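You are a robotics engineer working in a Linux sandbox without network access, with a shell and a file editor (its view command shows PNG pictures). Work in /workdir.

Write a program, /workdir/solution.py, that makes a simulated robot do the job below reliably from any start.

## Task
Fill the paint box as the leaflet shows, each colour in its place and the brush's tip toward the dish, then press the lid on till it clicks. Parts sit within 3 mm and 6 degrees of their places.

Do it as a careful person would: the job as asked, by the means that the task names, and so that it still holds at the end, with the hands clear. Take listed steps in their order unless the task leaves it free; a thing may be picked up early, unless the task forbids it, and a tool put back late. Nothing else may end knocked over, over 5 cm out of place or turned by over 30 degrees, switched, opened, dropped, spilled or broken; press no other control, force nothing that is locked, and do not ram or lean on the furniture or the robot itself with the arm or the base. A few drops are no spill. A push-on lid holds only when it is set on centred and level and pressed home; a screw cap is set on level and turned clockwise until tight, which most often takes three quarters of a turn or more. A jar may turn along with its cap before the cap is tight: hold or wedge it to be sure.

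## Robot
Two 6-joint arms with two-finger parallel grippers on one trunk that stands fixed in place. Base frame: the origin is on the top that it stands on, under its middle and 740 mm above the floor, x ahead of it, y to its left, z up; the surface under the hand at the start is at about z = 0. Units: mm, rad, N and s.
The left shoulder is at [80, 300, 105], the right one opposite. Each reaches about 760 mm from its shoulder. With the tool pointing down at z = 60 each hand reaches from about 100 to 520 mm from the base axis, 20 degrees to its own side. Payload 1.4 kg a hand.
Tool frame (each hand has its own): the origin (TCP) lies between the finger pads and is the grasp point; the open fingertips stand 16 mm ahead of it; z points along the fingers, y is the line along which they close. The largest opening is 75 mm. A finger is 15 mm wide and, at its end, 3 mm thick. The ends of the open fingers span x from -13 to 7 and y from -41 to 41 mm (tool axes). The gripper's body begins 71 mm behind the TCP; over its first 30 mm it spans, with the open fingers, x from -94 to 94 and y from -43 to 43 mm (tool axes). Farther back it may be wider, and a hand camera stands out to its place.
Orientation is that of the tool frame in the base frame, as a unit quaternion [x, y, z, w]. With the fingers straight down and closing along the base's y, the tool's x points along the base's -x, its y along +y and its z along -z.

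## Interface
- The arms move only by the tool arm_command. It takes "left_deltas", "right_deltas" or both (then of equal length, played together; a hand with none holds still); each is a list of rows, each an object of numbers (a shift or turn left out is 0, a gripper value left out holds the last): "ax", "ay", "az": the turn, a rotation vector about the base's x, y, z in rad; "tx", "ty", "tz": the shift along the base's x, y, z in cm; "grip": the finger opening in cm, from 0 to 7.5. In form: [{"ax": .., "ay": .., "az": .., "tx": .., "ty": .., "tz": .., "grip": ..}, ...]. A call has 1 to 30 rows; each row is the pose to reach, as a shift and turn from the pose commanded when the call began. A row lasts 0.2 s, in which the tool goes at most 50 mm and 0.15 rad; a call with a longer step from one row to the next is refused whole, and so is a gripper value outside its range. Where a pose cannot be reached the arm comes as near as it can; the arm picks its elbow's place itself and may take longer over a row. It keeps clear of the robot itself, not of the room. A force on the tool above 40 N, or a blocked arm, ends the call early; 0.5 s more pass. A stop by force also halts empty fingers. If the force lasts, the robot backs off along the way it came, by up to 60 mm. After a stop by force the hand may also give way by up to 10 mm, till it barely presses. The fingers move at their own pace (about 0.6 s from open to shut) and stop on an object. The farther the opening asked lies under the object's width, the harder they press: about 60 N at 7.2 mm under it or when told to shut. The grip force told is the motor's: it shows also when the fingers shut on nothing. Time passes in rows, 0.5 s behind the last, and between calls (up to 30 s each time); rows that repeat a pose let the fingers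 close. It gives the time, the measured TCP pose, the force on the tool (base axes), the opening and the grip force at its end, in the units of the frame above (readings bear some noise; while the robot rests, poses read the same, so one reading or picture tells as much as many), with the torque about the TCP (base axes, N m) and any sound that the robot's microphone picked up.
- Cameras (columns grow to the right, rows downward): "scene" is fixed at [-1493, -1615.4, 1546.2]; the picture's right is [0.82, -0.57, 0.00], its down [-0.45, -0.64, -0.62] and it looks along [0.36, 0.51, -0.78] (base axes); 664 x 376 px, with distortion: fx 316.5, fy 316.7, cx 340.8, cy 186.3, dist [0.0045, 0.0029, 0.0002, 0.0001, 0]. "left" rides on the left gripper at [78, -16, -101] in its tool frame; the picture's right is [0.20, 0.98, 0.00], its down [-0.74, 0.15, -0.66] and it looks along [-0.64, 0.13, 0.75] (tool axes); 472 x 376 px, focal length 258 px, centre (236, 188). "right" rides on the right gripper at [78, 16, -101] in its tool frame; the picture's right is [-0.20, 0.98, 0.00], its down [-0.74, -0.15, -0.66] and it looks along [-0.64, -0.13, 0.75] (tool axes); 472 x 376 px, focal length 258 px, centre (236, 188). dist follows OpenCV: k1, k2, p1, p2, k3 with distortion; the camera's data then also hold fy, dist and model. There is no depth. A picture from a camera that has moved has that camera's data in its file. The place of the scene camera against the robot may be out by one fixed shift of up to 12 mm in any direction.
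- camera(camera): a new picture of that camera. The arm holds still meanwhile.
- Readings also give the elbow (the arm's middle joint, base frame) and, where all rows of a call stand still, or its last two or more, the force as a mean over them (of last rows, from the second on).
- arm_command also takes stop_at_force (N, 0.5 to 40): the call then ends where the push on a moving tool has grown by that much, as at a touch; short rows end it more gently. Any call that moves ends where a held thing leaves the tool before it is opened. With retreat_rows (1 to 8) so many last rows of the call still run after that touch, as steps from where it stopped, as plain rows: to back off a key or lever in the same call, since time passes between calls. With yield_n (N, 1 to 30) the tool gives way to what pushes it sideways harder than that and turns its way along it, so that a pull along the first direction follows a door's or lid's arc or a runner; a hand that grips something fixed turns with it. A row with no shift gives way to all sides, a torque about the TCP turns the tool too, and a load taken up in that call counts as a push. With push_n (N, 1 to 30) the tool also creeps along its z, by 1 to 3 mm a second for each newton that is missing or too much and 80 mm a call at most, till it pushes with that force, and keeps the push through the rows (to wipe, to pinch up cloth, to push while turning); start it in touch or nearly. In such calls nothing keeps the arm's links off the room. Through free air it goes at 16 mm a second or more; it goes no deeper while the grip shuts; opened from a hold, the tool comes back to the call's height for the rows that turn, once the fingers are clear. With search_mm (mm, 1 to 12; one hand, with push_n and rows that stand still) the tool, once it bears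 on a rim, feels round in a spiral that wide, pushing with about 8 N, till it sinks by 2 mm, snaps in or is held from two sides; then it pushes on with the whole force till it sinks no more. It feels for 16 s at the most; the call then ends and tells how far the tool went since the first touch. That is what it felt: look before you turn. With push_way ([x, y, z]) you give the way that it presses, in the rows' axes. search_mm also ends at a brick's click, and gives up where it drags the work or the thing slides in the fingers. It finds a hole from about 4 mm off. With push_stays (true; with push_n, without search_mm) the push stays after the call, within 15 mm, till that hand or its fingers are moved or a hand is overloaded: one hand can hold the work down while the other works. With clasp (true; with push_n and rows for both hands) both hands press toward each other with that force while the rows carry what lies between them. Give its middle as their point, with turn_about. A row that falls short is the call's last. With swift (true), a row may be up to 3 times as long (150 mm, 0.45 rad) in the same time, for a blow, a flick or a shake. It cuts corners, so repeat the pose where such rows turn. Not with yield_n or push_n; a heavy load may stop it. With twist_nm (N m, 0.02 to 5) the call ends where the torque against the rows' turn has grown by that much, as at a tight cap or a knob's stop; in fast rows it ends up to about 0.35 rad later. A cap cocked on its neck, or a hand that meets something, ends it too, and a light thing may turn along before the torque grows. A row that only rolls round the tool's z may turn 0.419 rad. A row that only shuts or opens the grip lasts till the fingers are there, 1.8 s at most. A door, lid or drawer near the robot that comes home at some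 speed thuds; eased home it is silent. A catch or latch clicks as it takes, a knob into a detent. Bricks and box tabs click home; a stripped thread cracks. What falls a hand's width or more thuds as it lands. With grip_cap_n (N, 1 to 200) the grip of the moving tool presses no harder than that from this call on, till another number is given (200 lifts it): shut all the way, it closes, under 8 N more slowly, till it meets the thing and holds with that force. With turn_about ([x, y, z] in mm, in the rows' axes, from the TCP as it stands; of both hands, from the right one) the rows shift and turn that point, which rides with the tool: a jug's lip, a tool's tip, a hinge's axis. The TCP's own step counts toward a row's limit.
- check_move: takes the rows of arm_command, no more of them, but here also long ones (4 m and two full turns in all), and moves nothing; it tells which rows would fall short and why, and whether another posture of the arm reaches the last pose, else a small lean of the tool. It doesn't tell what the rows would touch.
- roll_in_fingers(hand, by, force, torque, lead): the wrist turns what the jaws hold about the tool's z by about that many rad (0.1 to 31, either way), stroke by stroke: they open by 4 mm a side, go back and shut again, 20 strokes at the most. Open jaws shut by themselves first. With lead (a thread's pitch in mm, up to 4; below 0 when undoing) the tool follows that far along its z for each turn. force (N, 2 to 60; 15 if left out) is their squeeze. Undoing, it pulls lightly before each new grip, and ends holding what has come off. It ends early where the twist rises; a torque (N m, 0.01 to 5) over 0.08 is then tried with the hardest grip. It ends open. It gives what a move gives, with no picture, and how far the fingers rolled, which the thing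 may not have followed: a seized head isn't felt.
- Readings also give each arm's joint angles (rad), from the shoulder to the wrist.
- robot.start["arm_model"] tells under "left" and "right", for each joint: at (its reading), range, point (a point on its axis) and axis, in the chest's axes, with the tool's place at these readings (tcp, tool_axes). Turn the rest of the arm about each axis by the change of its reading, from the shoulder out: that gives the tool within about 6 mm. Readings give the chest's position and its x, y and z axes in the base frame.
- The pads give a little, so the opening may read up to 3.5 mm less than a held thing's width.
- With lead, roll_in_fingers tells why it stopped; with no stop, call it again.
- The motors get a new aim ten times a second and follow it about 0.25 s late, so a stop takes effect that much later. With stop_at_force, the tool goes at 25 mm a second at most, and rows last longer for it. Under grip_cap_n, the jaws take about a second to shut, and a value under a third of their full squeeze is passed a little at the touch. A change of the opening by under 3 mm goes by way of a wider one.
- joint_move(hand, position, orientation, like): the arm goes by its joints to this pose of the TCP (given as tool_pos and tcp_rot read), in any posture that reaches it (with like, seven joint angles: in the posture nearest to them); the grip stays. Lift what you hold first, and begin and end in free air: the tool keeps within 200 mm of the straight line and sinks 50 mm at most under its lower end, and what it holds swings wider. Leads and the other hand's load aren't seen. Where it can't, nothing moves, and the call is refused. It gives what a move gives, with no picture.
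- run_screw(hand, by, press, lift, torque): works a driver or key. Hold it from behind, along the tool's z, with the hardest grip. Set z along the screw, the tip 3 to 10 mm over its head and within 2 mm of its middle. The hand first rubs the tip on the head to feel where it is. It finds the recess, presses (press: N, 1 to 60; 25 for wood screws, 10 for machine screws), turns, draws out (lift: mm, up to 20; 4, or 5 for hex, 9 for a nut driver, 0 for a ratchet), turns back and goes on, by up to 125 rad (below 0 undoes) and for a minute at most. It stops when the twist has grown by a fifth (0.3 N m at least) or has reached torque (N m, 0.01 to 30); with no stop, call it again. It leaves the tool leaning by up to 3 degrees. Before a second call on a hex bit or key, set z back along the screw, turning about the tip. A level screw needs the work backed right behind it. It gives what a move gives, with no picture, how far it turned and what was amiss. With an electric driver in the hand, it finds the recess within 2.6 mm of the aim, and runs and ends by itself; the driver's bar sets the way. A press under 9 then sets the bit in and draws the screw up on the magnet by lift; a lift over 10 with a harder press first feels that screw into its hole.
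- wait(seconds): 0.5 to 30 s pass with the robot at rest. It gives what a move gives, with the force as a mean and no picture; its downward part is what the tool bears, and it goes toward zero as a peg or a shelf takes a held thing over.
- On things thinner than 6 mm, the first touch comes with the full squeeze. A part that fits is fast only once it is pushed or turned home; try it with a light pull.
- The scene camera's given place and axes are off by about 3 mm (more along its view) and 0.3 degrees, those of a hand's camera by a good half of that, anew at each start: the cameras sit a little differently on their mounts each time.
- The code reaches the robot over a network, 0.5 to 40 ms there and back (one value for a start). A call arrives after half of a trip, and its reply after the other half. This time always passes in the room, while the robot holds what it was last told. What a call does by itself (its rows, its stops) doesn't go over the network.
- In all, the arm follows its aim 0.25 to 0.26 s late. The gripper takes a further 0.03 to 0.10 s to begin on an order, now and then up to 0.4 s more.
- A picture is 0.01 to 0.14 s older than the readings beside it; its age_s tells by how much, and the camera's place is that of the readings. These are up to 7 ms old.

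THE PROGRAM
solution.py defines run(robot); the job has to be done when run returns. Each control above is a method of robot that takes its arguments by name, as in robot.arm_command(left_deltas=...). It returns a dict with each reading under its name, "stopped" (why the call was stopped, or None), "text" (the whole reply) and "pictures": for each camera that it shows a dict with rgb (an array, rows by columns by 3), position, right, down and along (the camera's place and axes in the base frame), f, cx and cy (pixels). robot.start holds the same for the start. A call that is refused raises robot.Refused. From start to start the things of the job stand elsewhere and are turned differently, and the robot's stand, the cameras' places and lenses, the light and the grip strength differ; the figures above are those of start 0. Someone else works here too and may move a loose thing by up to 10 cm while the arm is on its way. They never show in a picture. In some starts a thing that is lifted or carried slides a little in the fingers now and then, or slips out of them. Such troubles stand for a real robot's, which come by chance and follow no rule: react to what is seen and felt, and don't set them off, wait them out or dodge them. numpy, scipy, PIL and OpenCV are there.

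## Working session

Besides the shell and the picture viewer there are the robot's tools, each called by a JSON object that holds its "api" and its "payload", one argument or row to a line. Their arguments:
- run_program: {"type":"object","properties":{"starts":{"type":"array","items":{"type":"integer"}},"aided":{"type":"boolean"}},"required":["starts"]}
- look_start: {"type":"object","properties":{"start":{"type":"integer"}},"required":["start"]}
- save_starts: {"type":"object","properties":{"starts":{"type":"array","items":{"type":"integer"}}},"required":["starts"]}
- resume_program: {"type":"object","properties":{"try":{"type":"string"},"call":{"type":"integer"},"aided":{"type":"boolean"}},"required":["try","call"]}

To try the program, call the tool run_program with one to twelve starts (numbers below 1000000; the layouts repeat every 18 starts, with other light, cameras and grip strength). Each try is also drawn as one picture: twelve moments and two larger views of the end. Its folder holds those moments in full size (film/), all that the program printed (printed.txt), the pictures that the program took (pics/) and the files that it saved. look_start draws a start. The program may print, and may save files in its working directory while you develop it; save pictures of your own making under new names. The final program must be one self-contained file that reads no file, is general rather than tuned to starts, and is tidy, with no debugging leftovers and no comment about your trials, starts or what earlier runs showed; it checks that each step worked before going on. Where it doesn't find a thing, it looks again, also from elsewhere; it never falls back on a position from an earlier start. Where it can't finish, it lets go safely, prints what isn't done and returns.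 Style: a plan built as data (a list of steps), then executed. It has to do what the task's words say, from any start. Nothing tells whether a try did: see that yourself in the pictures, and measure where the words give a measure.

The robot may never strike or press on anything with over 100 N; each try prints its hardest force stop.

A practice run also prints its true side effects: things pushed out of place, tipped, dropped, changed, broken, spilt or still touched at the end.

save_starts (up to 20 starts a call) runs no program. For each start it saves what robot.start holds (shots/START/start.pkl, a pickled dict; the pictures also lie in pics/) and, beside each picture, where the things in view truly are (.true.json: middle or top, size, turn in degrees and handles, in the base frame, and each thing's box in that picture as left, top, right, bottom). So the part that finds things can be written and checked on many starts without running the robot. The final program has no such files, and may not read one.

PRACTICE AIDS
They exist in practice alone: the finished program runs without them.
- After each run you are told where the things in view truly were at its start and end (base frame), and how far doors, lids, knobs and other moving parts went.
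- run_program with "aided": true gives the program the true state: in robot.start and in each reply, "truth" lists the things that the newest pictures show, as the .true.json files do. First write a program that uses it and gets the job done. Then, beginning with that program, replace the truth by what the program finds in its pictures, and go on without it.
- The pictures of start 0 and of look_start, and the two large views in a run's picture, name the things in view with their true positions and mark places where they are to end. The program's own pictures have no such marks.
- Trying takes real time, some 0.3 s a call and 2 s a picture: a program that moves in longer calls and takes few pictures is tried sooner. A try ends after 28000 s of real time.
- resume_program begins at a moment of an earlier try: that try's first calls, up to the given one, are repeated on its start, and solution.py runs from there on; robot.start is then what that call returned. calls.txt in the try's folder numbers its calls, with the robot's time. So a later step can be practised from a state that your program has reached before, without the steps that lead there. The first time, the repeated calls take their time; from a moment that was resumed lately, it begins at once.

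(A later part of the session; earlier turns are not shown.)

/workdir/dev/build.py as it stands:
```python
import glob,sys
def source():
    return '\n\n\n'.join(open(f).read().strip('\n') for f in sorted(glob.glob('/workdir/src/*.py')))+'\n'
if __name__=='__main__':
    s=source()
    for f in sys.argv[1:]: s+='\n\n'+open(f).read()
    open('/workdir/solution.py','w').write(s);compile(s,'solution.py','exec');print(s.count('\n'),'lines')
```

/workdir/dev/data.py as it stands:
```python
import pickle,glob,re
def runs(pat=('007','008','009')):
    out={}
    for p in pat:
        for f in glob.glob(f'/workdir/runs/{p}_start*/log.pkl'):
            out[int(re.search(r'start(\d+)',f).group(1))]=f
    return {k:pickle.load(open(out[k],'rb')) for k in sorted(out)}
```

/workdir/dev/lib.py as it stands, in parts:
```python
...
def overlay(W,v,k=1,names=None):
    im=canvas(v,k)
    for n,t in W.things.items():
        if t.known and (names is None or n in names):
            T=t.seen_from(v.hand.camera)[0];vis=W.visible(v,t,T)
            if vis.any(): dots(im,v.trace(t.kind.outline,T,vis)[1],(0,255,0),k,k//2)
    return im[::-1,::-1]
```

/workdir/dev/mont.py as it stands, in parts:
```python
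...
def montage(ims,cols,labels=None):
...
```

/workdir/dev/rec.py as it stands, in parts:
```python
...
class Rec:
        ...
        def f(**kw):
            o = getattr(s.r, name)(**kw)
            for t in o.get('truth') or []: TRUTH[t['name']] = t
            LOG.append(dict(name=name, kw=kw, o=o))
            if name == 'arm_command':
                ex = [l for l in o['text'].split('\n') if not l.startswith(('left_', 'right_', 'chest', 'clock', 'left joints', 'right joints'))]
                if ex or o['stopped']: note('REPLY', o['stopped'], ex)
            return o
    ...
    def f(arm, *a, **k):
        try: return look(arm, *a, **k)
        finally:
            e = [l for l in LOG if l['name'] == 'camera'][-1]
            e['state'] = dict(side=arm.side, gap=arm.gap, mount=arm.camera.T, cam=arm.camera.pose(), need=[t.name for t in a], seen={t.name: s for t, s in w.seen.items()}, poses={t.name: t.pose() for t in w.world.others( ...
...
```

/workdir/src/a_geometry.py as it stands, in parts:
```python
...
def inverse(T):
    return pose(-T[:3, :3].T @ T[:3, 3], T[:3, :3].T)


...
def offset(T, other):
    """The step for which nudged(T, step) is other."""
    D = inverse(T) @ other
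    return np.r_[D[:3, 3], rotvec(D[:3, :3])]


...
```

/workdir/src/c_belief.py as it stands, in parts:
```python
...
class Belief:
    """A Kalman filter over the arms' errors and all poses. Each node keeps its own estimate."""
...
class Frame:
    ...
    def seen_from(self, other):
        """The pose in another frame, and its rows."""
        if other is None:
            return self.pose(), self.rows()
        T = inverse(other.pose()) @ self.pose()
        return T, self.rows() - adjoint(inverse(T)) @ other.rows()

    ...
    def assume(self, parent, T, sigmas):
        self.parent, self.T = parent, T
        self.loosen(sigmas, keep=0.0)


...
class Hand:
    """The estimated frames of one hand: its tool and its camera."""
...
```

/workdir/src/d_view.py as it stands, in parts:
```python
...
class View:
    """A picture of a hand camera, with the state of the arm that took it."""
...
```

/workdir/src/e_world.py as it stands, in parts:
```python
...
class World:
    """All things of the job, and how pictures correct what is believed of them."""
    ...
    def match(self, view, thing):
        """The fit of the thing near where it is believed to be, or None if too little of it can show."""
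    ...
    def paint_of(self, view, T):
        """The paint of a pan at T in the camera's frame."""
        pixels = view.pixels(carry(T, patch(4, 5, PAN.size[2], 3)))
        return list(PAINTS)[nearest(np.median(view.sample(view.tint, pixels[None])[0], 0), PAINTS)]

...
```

{"api": "run_program", "payload": {
  "starts": [1,5,15],
  "aided": true
}}

```text
start 1: the program ran to its end; ended at 408 s after 319 calls; force stops 0; side effects: none; picture: runs/012_start1/film.png
truly, at the start (base frame, mm): paint box middle [262.0, 144.0, 5.0], turned -83.0 degrees; pan rail middle [372.0, 140.0, 4.0], turned -89.0 degrees; red paint pan middle [324.0, 376.0, 10.0], turned 173.0 degrees; blue paint pan middle [411.0, 316.0, 6.0], turned 104.0 degrees; teal paint pan middle [383.0, 273.0, 6.0], turned -64.0 degrees; brown paint pan middle [432.0, 133.0, 6.0], turned -34.0 degrees; black paint pan middle [463.0, 510.0, 6.0], turned 86.0 degrees; paint brush middle [472.0, 362.0, 13.0], turned -89.0 degrees; paint box lid middle [497.0, 99.0, 10.0], turned -87.0 degrees; brush rest middle [472.0, 384.0, 6.0], turned -89.0 degrees; paint pan tray middle [277.0, 378.0, 6.0], turned -90.0 degrees; paint pan tray middle [299.0, -100.0, 6.0], turned -90.0 degrees; paint box leaflet middle [643.0, 145.0, 133.0], turned -90.0 degrees
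truly, at the end (base frame, mm): paint box middle [265.0, 152.0, 5.0], turned -84.0 degrees; pan rail middle [271.0, 170.0, 10.0], turned -84.0 degrees; orange paint pan middle [141.0, 3.0, 6.0], turned -82.0 degrees; purple paint pan middle [272.0, 161.0, 15.0], turned -84.0 degrees; green paint pan middle [171.0, 229.0, 6.0], turned -106.0 degrees; brown paint pan middle [264.0, 237.0, 15.0], turned -84.0 degrees; black paint pan middle [262.0, 256.0, 15.0], turned -84.0 degrees; mixing dish middle [276.0, 53.0, 12.0], turned 96.0 degrees; paint brush middle [246.0, 181.0, 11.0], turned -84.0 degrees; paint box lid middle [497.0, 99.0, 10.0], turned -87.0 degrees; paint pan tray middle [277.0, 378.0, 6.0], turned -90.0 degrees; paint pan tray middle [299.0, -100.0, 6.0], turned -90.0 degrees; paint box leaflet middle [643.0, 145.0, 133.0], turned -90.0 degrees
calls 319 pics 91 cpu 26

start 5: the program ran to its end; ended at 486 s after 391 calls; force stops 0; side effects: none; picture: runs/012_start5/film.png
truly, at the start (base frame, mm): paint box middle [294.0, 145.0, 5.0], turned -90.0 degrees; pan rail middle [381.0, 187.0, 4.0], turned -91.0 degrees; yellow paint pan middle [385.0, 511.0, 6.0], turned 148.0 degrees; purple paint pan middle [502.0, -104.0, 6.0], turned -95.0 degrees; black paint pan middle [427.0, 297.0, 6.0], turned 170.0 degrees; paint brush middle [432.0, 400.0, 13.0], turned -75.0 degrees; paint box lid middle [466.0, 135.0, 10.0], turned -83.0 degrees; grey paint pan middle [326.0, 340.0, 10.0], turned -83.0 degrees; brush rest middle [426.0, 421.0, 6.0], turned -75.0 degrees; paint pan tray middle [299.0, 390.0, 6.0], turned -90.0 degrees; paint pan tray middle [299.0, -100.0, 6.0], turned -90.0 degrees; paint box leaflet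 middle [650.0, 256.0, 133.0], turned -91.0 degrees
truly, at the end (base frame, mm): paint box middle [302.0, 153.0, 5.0], turned -90.0 degrees; pan rail middle [310.0, 171.0, 10.0], turned -91.0 degrees; red paint pan middle [309.0, 124.0, 17.0], turned 89.0 degrees; pink paint pan middle [113.0, -28.0, 6.0], turned -132.0 degrees; purple paint pan middle [502.0, -104.0, 6.0], turned -95.0 degrees; blue paint pan middle [223.0, 199.0, 6.0], turned -11.0 degrees; teal paint pan middle [310.0, 200.0, 15.0], turned 89.0 degrees; brown paint pan middle [311.0, 238.0, 15.0], turned -91.0 degrees; mixing dish middle [301.0, 54.0, 12.0], turned -90.0 degrees; paint brush middle [287.0, 185.0, 11.0], turned -89.0 degrees; paint box lid middle [466.0, 135.0, 10.0], turned -83.0 degrees; paint pan tray middle [299.0, 390.0, 6.0], turned -90.0 degrees; paint pan tray middle [299.0, -100.0, 6.0], turned -90.0 degrees; paint box leaflet middle [650.0, 256.0, 133.0], turned -91.0 degrees
calls 391 pics 107 cpu 31

start 15: the program ran to its end; ended at 535 s after 421 calls; force stops 0; side effects: none; picture: runs/012_start15/film.png
truly, at the start (base frame, mm): paint box middle [310.0, 226.0, 5.0], turned -88.0 degrees; pan rail middle [379.0, 260.0, 4.0], turned -90.0 degrees; blue paint pan middle [406.0, 350.0, 6.0], turned 160.0 degrees; teal paint pan middle [424.0, 523.0, 6.0], turned 173.0 degrees; paint brush middle [473.0, 410.0, 13.0], turned -82.0 degrees; paint box lid middle [450.0, 185.0, 10.0], turned -97.0 degrees; brush rest middle [470.0, 432.0, 6.0], turned -82.0 degrees; paint box leaflet middle [617.0, 198.0, 133.0], turned -89.0 degrees; paint pan tray middle [187.0, 499.0, 6.0], turned -75.0 degrees; paint pan tray middle [272.0,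 -26.0, 6.0], turned -71.0 degrees
truly, at the end (base frame, mm): paint box middle [319.0, 229.0, 5.0], turned -87.0 degrees; pan rail middle [325.0, 247.0, 10.0], turned -87.0 degrees; red paint pan middle [327.0, 200.0, 15.0], turned -87.0 degrees; blue paint pan middle [324.0, 256.0, 15.0], turned -87.0 degrees; teal paint pan middle [422.0, 522.0, 6.0], turned 173.0 degrees; green paint pan middle [322.0, 294.0, 15.0], turned 93.0 degrees; brown paint pan middle [320.0, 313.0, 15.0], turned 94.0 degrees; paint brush middle [301.0, 259.0, 10.0], turned -87.0 degrees; paint box lid middle [450.0, 185.0, 10.0], turned -97.0 degrees; brush rest middle [470.0, 432.0, 6.0], turned -82.0 degrees; paint pan tray middle [186.0, 503.0, 6.0], turned -76.0 degrees; paint pan tray middle [272.0, -26.0, 6.0], turned -71.0 degrees; paint box leaflet middle [617.0, 198.0, 133.0], turned -89.0 degrees
calls 421 pics 115 cpu 30
```

```bash
cd /workdir; cat runs/012_start1/notes.txt | tr -s ' ' | head -70
```

```text
40 missing []
42 ===== rail left 0.0 grasp cost 0.0 cam side -1.0
53 gap 25.4 53.0 inhand [-0.35 -0.12 0.06 -0.03 -0.17 0.14]
78 aimed 2 True [-1.1 -0.65 5.77 -0.21 0.33 0.05] look moved [-0.49 -0.38 0.05]
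80 down True [0.05 0.27 2.27] [-0.27 -0.02 2.68 0.33 0.31 0.04] [-0.9, 0.9, 6.0] [-16.3 7. 6. 0. 1. 18. ]
106 aimed 2 True [-0.95 -0.06 6.14 -0.54 1.33 0.13] look moved [-0.31 0.53 0.07]
108 down True [0.29 1.11 2.71] [0.26 0.47 2.78 0.11 0.84 0.02] [-0.6, 1.2, 4.6] [-16.4 6.7 6. 0. 1. 18. ]
112 aimed 0 True [-0.67 -0.43 6.25 -0.46 1.5 0.04] look moved [0.04 0.12 0.05]
114 down True [0.27 0.5 2.73] [0.5 0.42 2.81 0.14 0.95 0.04] [-2.4, 0.5, 6.8] [-16.4 6.7 6. 0. 1. 18. ]
117 released True [ 1.63 0.06 0.45 -0.36 -0.24 0.08] [-17.3 7.8 6. 0. 0. 14. ]
123 yellow no direct
125 ===== orange left 0.0 grasp cost 0.0 cam side 1.0
135 SETBACK the orange did not come along
139 ===== red left 0.0 grasp cost 0.0 cam side 1.0
141 SETBACK the red is not where it was
145 ===== pink left 0.0 grasp cost 0.0 cam side 1.0
155 gap 18.1 53.8 inhand [-0.69 -0. -0.07 0.03 -0.03 -0.06]
157 SETBACK hover
161 ===== purple left 0.0 grasp cost 0.0 cam side 1.0
172 gap 17.8 53.9 inhand [-1.29 0. 0.01 0.02 0.19 0.03]
174 SETBACK hover
179 ===== blue left 0.0 grasp cost 0.0 cam side 1.0
188 SETBACK the blue did not come along
192 ===== teal left 0.0 grasp cost 0.0 cam side 1.0
202 SETBACK the teal did not come along
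206 ===== green left 2.2 grasp cost 0.0 cam side 1.0
216 SETBACK the green did not come along
220 ===== brown left 0.0 grasp cost 0.0 cam side 1.0
233 gap 17.9 53.9 inhand [ 0.06 0. -0.39 0.01 0. 0. ]
235 SETBACK hover
239 ===== black left 0.0 grasp cost 0.0 cam side 1.0
250 gap 18.1 54.2 inhand [ 0.25 -0. -0.37 0.07 -0.49 -0.1 ]
252 SETBACK hover
256 ===== dish left 0.0 grasp cost 0.0 cam side -0.0
270 gap 29.1 52.6 inhand [ 0.05 -0.99 -0.64 -0.12 0.02 0.1 ]
281 aimed 0 True [ 0.56 0.12 5.41 -0.38 0.26 0.17] look moved [ 0.02 0.05 -0.06]
283 down True [-0.71 -0.9 0. ] [-0.56 -1.02 -0.06 -1.14 0.96 0.15] [-1.3, 1.4, 1.8] [98.6 0.7 7. 0. 1. 19. ]
286 released False [ 0.04 -0.44 0. -0.1 0.07 0.04] [99.6 0.6 6. 0. 0. 18. ]
289 ===== brush left 0.0 grasp cost 0.0 cam side -1.0
300 gap 8.2 23.1 inhand [-0.8 -0.03 -0.18 0. 0.83 0.04]
313 aimed 1 True [0.59 0.77 6.21 0.46 0.11 0. ] look moved [-0.14 -0.03 -0.06]
315 down True [-0.83 -0.62 1.62] [-0.44 -0.22 1.99 -0.36 0.96 -0.04] [-1.3, 0.6, 8.9] [-30.7 -14.9 8. 0. 5. 19. ]
318 released False [-0.93 0.85 0.1 -0.25 0.25 0.07] [-30.8 -15.9 4. 0. 2. 18. ]
```

```bash
cd /workdir && cat > dev/show.py <<'E'
# show.py run idx... : crops of logged pictures (nearest at or before idx) with believed outlines; env K scale, FULL=1
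import sys;sys.path.insert(0,'/workdir/dev')
from lib import *
def load(r): return pickle.load(open(f'/workdir/runs/{r}/log.pkl','rb'))
def restore(d,i):
    while 'state' not in d['log'][i]: i-=1
    e=d['log'][i];s=e['state'];B=Belief();h=Hand(B,d['start'],s['side']);W=World(B);h.gap=s['gap'];h.camera.T=s['mount'];h.tool.T=inverse(h.linkage.T)@s['cam']@inverse(s['mount'])
    B.P*=0
    for n,T in s['poses'].items(): W.things[n].assume(None,T,[.5,.5,.5,.01,.01,.01]);W.things[n].known=True
    return i,s,W,View(e['o']['pictures'][s['side']],h)
if __name__=='__main__':
    ims=[];lab=[];full=os.environ.get('FULL');k=int(os.environ.get('K',1 if full else 3))
    for a in sys.argv[1:]:
        if '_' in a: d=load(a);continue
        i,s,W,v=restore(d,min(int(a),len(d['log']))-1);im=overlay(W,v,k,None if not os.environ.get('RAW') else [])
        ims.append(im if full else im[130*k:300*k,155*k:317*k]);lab.append(f"{i+1} "+' '.join(f"{n}:{s['seen'].get(n)}" for n in s['need']))
        for n in s['need']:
            t=W.things[n];f=W.match(v,t) if t.known else None
            if not s['seen'].get(n): print(i+1,n,s['seen'].get(n),f and (round(f.share,2),round(f.extent,2),W.paint_of(v,f.T),offset(t.seen_from(v.hand.camera)[0],f.T)))
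    cv2.imwrite('/tmp/a.png',montage(ims,min(len(ims),1950//ims[0].shape[1]),lab))
E
grep -h -E "down|released|SETB" runs/012_start{5,15}/notes.txt | tr -s ' ' | cut -c1-150; python3 dev/show.py 012_start1 78 80 133 135 141 155 157 174 283 286 315 318
```

```text
76 down True [0.42 0.88 2.34] [ 0.56 0.44 2.89 0.54 -0.3 0.1 ] [-1.3, 0.3, 6.3] [-17. 7. 8. 0. 1. 16.]
86 down True [0.44 0.07 2.74] [ 0.73 0.15 2.97 0.37 -0.14 0.01] [-1.2, 1.2, 4.5] [-17. 7. 8. 0. 1. 17.]
94 down True [0.19 0.26 2.92] [0.27 0.01 3.11 0.35 0.46 0.06] [-3.1, 0.8, 6.2] [-17. 8. 7. 0. 1. 18.]
97 released True [ 0.11 0.24 2.52 -0.65 0.9 0.09] [-16.1 6.7 6. 0. 1. 18. ]
110 SETBACK the yellow did not come along
127 SETBACK the orange did not come along
154 down True [-0.7 -0.37 2.46] [-0.68 -0.23 2.55 -0.16 0.5 0.11] [-0.8, 0.5, 5.0] [29.9 6.5 17. 0. 1. 28. ]
164 down False [-1.36 -1.56 -0.96] [-1.43 -1.52 -0.94 -0.76 0.74 0.16] [-1.8, -0.3, 3.0] [28.9 5.5 13. 0. 2. 25. ]
167 released True [ 0.63 -2.41 -0.69 -1.62 -0.65 2.85] [29.9 3.5 9. 0. 20. 25. ]
180 SETBACK the pink did not come along
196 SETBACK the blue did not come along
220 down True [ 0.47 1.23 -1.62] [ 1.12 0.68 -1.41 1.48 -0.28 0.14] [-0.2, -0.1, 1.7] [-45.1 6.2 10. 1. 2. 22. ]
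223 released True [-0.04 0.27 -0.11 -0.12 -0.07 -0.02] [-46. 7. 9. 0. 0. 20.]
237 SETBACK the green did not come along
270 down True [0.28 2.05 0.23] [ 0.39 2.11 0.48 1.24 0.17 -0.04] [-1.3, 0.4, 5.1] [-82. 6. 13. -1. 2. 25.]
273 released True [-0.37 0.38 0.01 -0.23 0.01 -0.37] [-83. 6. 9. 0. 20. 25.]
286 SETBACK the black did not come along
328 down True [-0.88 -0.73 0.52] [-0.42 -0.43 0.6 -0.28 0.23 -0.05] [-1.2, 0.7, 3.8] [98. 0. 7. 0. 0. 20.]
331 released False [-0.09 -1.12 -0.21 -0.19 0.06 0.79] [99. 0. 6. 0. 0. 18.]
387 down True [-0.51 -0.79 1.09] [-0.12 -0.39 1.52 -0.68 -0.13 -0.12] [-1.5, -0.2, 6.2] [-33. -16. 7. 0. 1. 19.]
390 released False [-0.23 0.83 -0.05 -0.17 0.14 1.12] [-32. -15. 4. 1. 2. 19.]
76 down True [0.71 1.13 1.49] [ 0.82 0.42 1.82 0.84 -0.34 -0.04] [-2.1, 0.5, 5.8] [-17.7 7.6 7. 0. 1. 16. ]
79 released True [ 0.9 0.27 0.18 -0.2 -0.15 0.09] [-16.7 7.6 6. 0. 0. 14. ]
109 down True [-0.9 -1.03 -1.37] [ 0.49 -0.29 -1.48 -1.27 0.53 0.33] [-0.8, 0.5, 4.0] [67.3 7.7 9. 1. 2. 21. ]
112 released True [-0.42 -0.25 -0.1 -0.11 -0.11 -0.16] [67.3 7.7 9. 0. 0. 20. ]
142 down True [-1.15 -1.39 -0.63] [-0.14 -0.44 -0.57 -1.17 0.87 0.16] [-1.0, 0.0, 3.4] [48.3 7.3 9. 0. 2. 20. ]
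145 released True [-0.19 0.07 0.02 -0.06 -0.01 -0.03] [48.3 7.3 9. 0. 0. 20. ]
188 down True [ 0.37 1.02 -0.23] [ 0.04 0.4 -0.26 1.13 -0.52 0.12] [-0.9, 0.5, 2.4] [29.3 7. 9. 0. 1. 20. ]
191 released True [ 0.29 0.19 -0.11 0.06 0.01 0.03] [29.3 8. 9. 0. 0. 20. ]
205 SETBACK the pink did not come along
211 SETBACK the purple is not where it was
254 down True [-0.03 1.46 -0.88] [ 0.09 0.72 -0.65 1.37 0.11 0.08] [-0.3, 0.3, 2.4] [-26.8 5.9 9. 0. 1. 20. ]
257 released True [-0.27 0.24 -0.07 -0. -0.02 -0.13] [-26.6 7.4 9. 0. 0. 20. ]
275 SETBACK the teal did not come along
302 down True [ 0.02 1.75 -1.11] [ 0.32 0.84 -1.1 1.95 0.5 -0.38] [-1.8, 0.5, 3.8] [-64.8 6.4 9. -1. 1. 20. ]
305 released True [-0.4 0.45 -0.08 0.01 -0.1 -0.1 ] [-64.8 6.3 9. 1. 0. 20. ]
335 down True [-0.11 1.5 -1.44] [ 0.76 0.76 -1.46 1.68 0.13 -0.21] [-0.3, 0.4, 2.0] [-82.7 7.3 9. -1. 2. 20. ]
338 released True [-0.38 0.35 -0.13 0.03 -0.07 -0.26] [-82.7 7.3 9. 0. 0. 20. ]
349 SETBACK the black is not between the fingers
385 down True [ 0.41 -0.8 1.2 ] [ 0.5 -0.71 1.65 -0.39 -0.38 -0.21] [-2.5, -5.5, 0.4] [99.1 -0.2 6. -1. 1. 20. ]
388 released True [ 0.58 0.2 -0.07 -0.12 0.1 -0.23] [99.2 0.1 6. -1. 0. 18. ]
417 down True [ 0.26 -1.05 1.23] [ 0.17 -0.83 1.29 -1.28 -0.18 -0.33] [-2.4, -0.3, 6.9] [-30.2 -15.9 6. 0. 0. 15. ]
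420 released True [ 0.09 -0.75 0.1 0.05 -0.05 -0.57] [-30.9 -16.4 6. 0. 0. 15. ]Traceback (most recent call last):
  File "/workdir/dev/show.py", line 15, in <module>
    i,s,W,v=restore(d,min(int(a),len(d['log']))-1);im=overlay(W,v,k,None if not os.environ.get('RAW') else [])
                                                      ~~~~~~~^^^^^^^^^^^^^^^^^^^^^^^^^^^^^^^^^^^^^^^^^^^^^^^^^
  File "/workdir/dev/lib.py", line 34, in overlay
    T=t.seen_from(v.hand.camera)[0];vis=W.visible(v,t,T)
                                        ~~~~~~~~~^^^^^^^
  File "/tmp/sol_2966.py", line 649, in visible
    seen, camera = carry(T @ outline.facing(eye), outline.points), view.hand.camera.pose()
                             ^^^^^^^^^^^^^^
AttributeError: 'NoneType' object has no attribute 'facing'
```

View /tmp/a.png

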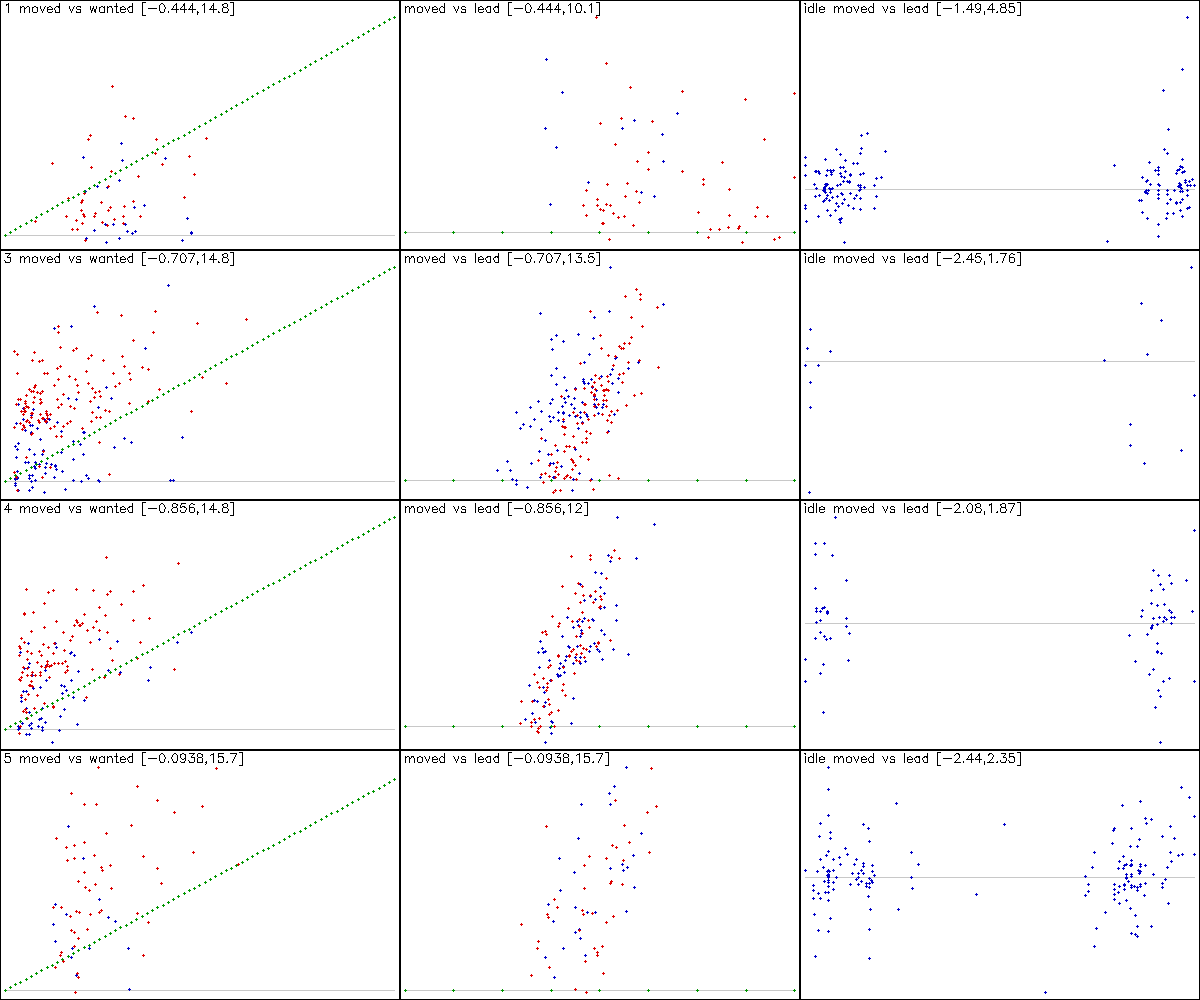

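```bash
cd /workdir && ls && wc -l src/*.py dev/*.py && cat src/a_geometry.py src/b_shapes.py
```

```text
dev
pics
runs
shots
solution.py
src
start0
    86 src/a_geometry.py
   118 src/b_shapes.py
   191 src/c_belief.py
   189 src/d_view.py
   240 src/e_world.py
   148 src/f_arm.py
   185 src/g_planner.py
    81 src/h_job.py
    33 dev/base0.py
    74 dev/base1.py
     7 dev/build.py
    48 dev/cal0.py
    21 dev/cal1.py
    32 dev/cal2.py
    42 dev/cal3.py
   112 dev/collect1.py
     7 dev/data.py
     6 dev/ed.py
    45 dev/geo.py
    33 dev/kin.py
    36 dev/lib.py
    30 dev/mont.py
    45 dev/rec.py
    20 dev/show.py
    10 dev/tn.py
    38 dev/truthrun.py
    23 dev/tsurvey.py
   111 dev/v0.py
  2011 total
import itertools
from dataclasses import dataclass
from functools import cached_property

import cv2
import numpy as np
from scipy.linalg import block_diag
from scipy.spatial.transform import Rotation

# ---------------------------------------------------------------- geometry (mm, rad)

X, Y, Z = np.eye(3)
DOWN = np.diag([-1.0, 1.0, -1.0])
AREA = np.array([(-20, -520), (720, 780)])  # the corners of the part of the table that is searched


def norm(v):
    return np.linalg.norm(v, axis=-1)


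def unit(v):
    return v / np.maximum(norm(v), 1e-9)[..., None]


def rot(vector):
    return cv2.Rodrigues(np.asarray(vector, float))[0]


def rotvec(matrix):
    return Rotation.from_matrix(matrix).as_rotvec()


def pose(place=(0, 0, 0), axes=np.eye(3)):
    T = np.eye(4)
    T[:3, :3], T[:3, 3] = axes, place
    return T


def flat(x, y, z=0.0, yaw=0.0):
    return pose((x, y, z), rot(Z * yaw))


def inverse(T):
    return pose(-T[:3, :3].T @ T[:3, 3], T[:3, :3].T)


def carry(T, points):
    return np.asarray(points, float) @ T[:3, :3].T + T[:3, 3]


def nudged(T, step):
    """T after a small shift and turn (six numbers) in its own frame."""
    return T @ pose(step[:3], rot(step[3:]))


def offset(T, other):
    """The step for which nudged(T, step) is other."""
    D = inverse(T) @ other
    return np.r_[D[:3, 3], rotvec(D[:3, :3])]


def adjoint(T):
    """Turns a step in the frame T into the same step in the frame that T is given in."""
    R = T[:3, :3]
    return np.block([[R, np.cross(T[:3, 3], R.T).T], [np.zeros((3, 3)), R]])


def yaw_of(T):
    return np.arctan2(T[1, 0] - T[0, 1], T[0, 0] + T[1, 1])


def tilt_of(T):
    return np.arccos(np.clip(T[2, 2], -1, 1))


def wrap(angle, period=2 * np.pi):
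    return (angle + period / 2) % period - period / 2


def grid(*ranges):
    return np.array(list(itertools.product(*ranges)), float)


def swung(a, b):
    """The turn about the origin that takes the direction a to the direction b."""
    return pose(axes=rot(np.cross(unit(a), unit(b))))
# ---------------------------------------------------------------- what the things look like

# Colours as they appear where the table reads (180, 180, 180).
PAINTS = dict(yellow=(205, 182, 55), orange=(195, 112, 52), red=(160, 50, 52), pink=(198, 133, 178),
              purple=(98, 68, 155), blue=(50, 79, 162), teal=(46, 129, 147), green=(68, 124, 72),
              brown=(94, 65, 50), black=(40, 41, 46), grey=(112, 119, 135))
COLOURS = dict(PAINTS, pine=(140, 121, 95), table=(150, 150, 150), shade=(100, 99, 98))
GLARES = (0, 16, 36)  # white that a glossy surface may add


class Outline:
    """Points along a thing's edges.

    An edge is (start, end, the side that is brighter, the side from which it shows or zero).
    With a radius, the edges are those of a rod along x and turn to face the eye.
    """

    def __init__(self, edges, channel="grey", step=2.0, radius=0.0):
        counts = [int(min(norm(b - a) / step, 12 + norm(b - a) / 8)) + 2 for a, b, _, _ in edges]
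        a, b, self.bright, self.shows = (np.repeat(column, counts, 0) for column in zip(*edges))
        self.points = a + (b - a) * np.concatenate([np.linspace(0, 1, n) for n in counts])[:, None]
        self.along, self.channel, self.radius = unit(b - a), channel, radius
        self.at_once = len(self.points) - self.shows.any(1).sum() / 2

    def facing(self, eye):
        """The outline's frame in the thing's, for an eye at that place."""
        if not self.radius:
            return np.eye(4)
        axis = Z * self.radius
        return pose(axis, rot(X * np.arctan2(-eye[1], eye[2] - self.radius))) @ pose(-axis)


def edge(a, b, bright, shows=0 * Z, trim=0.0):
    a, b = np.array(a, float), np.array(b, float)
    return a + unit(b - a) * trim, b - unit(b - a) * trim, bright, shows


def border(x0, x1, y0, y1, z, bright, shows, trim=1.5):
    """A level rectangle's edges. bright and shows: 1 for the outside, -1 for the inside."""
    sides = ((x0, y0, x1, y0, -Y), (x0, y1, x1, y1, Y), (x0, y0, x0, y1, -X), (x1, y0, x1, y1, X))
    return [edge((a, b, z), (c, d, z), out * bright, out * shows, trim) for a, b, c, d, out in sides]


def rim(x, y, z, bright, shows, trim=1.5):
    return border(-x, x, -y, y, z, bright, shows, trim)


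def dark_block(x, y, z, trim):
    return rim(x, y, 0, 1, 1, trim) + rim(x, y, z, 1, -1, trim)


def recess(x0, x1, y0, y1, top, floor):
    return border(x0, x1, y0, y1, top, 1, 0, 2) + border(x0, x1, y0, y1, floor, -1, -1, 3.5)


def fingers(gap):
    """The outline of the fingers in the tool frame."""
    edges = []
    for side in (1, -1):
        corners = [(7, 22, -52), (7, 6.7, -14.5), (7, 1.5, 14.5), (7, 0, 14.5), (-7, 0, 14.5), (-27, 0, -15)]
        shoulder, knee, nail, tip, heel, back = (corners + Y * gap / 2) * (1, side, 1)
        edges += [edge(shoulder, knee, Y * side, trim=2), edge(knee, nail, Y * side, trim=2)]
        if gap > 30:
            edges += [edge(tip, heel, -Y * side, trim=2), edge(heel, back, -Y * side, trim=2)]
    return Outline(edges)


def patch(x, y, z, step):
    """Points that fill a level rectangle with these half sides."""
    return grid(np.linspace(-x, x, int(2 * x / step) + 2), np.linspace(-y, y, int(2 * y / step) + 2), [z])


def ring(x, y, z, step):
    points = patch(x, y, z, step)
    return points[(abs(points[:, 0]) == x) | (abs(points[:, 1]) == y)]


@dataclass(eq=False)
class Kind:
    """A kind of thing. Its origin is in the middle of its underside."""
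    size: tuple
    outline: Outline
    marks: tuple = ()  # a colour, points that have it, points that lack it
    period: float = np.pi  # the turn after which it looks the same
    blur: tuple = (0.12, 0.4, 0.002)  # what a fit is off by: across the view, along it, in turn


SLOTS = 19.0 * (np.arange(10) - 4.5)
SHEET = pose((0, -96, 0), rot(X * np.radians(60)))

BOX = Kind((242, 56, 10.8),
           Outline(dark_block(121, 28, 6.2, 6) + rim(117.95, 24.66, 10.8, -1, 1, 5)
                   + recess(-114.8, 79.65, -5.9, 20.9, 10.8, 6.8) + recess(83.4, 114.3, -20.5, 20.5, 10.8, 6.8)
                   + recess(-107, 46.8, -20.6, -9.8, 10.8, 6.8)),
           ("brown", patch(115, 22, 9, 15), ring(127, 34, 9, 15)), period=2 * np.pi)
LID = Kind((242, 56, 20.5), Outline(dark_block(121, 28, 20.2, 6) + rim(45.3, 13.4, 20.8, -1, 0)),
           ("brown", ring(115, 22, 20, 15), np.r_[ring(129, 38, 20, 30), patch(38, 7, 20, 8)]))
RAIL = Kind((193, 26, 8),
            Outline(sum((recess(x - 8.35, x + 8.35, -9.8, 9.8, 8, 4) for x in SLOTS), [])
                    + rim(96.5, 13, 8, -1, 1) + rim(96.5, 13, 0, 1, 1)),
            ("steel", patch(91, 8, 8, 12), ring(103, 20, 8, 12)))
PAN = Kind((16, 19, 11), Outline(rim(6.9, 8.4, 10.8, 1, 0, 1.2) + rim(8.1, 9.6, 11, -1, 0), "white", 1.5),
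           blur=(0.1, 3.0, 0.01))
DISH = Kind((30, 40, 12), Outline(rim(14.75, 19.7, 11.5, -1, 0, 3), "white"),
            ("china", ring(12, 17, 12, 6), ring(19, 24, 12, 6)), blur=(0.2, 3.0, 0.01))
BRUSH = Kind((152, 9, 9),
             Outline([edge((a, r * side, 4.5), (b, s * side, 4.5), Y * side) for side in (1, -1) for a, r, b, s in
                      ((-72, 4.1, 30, 4.1), (56.5, 2.7, 62, 3.0), (64, 2.8, 73, 0.9))]
                     + [edge((x, -1.2, z), (x, 1.2, z), X * side) for x, z, side in
                        ((-77.3, 4.5, -1), (33.5, 7.5, 1), (55.3, 7, -1))] * 3, "white", radius=4.5),
             ("red", patch(51, 1, 13, 6) - 22 * X, ring(62, 11, 13, 8) - 22 * X), 2 * np.pi, (0.3, 2.0, 0.01))
TRAY = Kind((175, 135, 11), Outline(dark_block(87.5, 67.5, 9, 10), "white"),
            ("pine", ring(78, 58, 8, 15), ring(95, 75, 8, 15)), blur=(2.0, 6.0, 0.05))
REST = Kind((88, 28, 12), None)
LEAFLET = Kind((420, 193, 265), None,  # known by the three brown lids in its lowest row
               ("brown", carry(SHEET, grid(np.add.outer((-185, -105, -52, 28, 81, 165), (0, 11, 22)).flat, [52], [0])),
                carry(SHEET, np.r_[grid((-203, -67, 67, 125, 145, 203), [52], [0]), grid(range(-180, 60, 30), [84], [0]),
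                                   grid(range(-50, 190, 30), [18], [0])])), 2 * np.pi)
```

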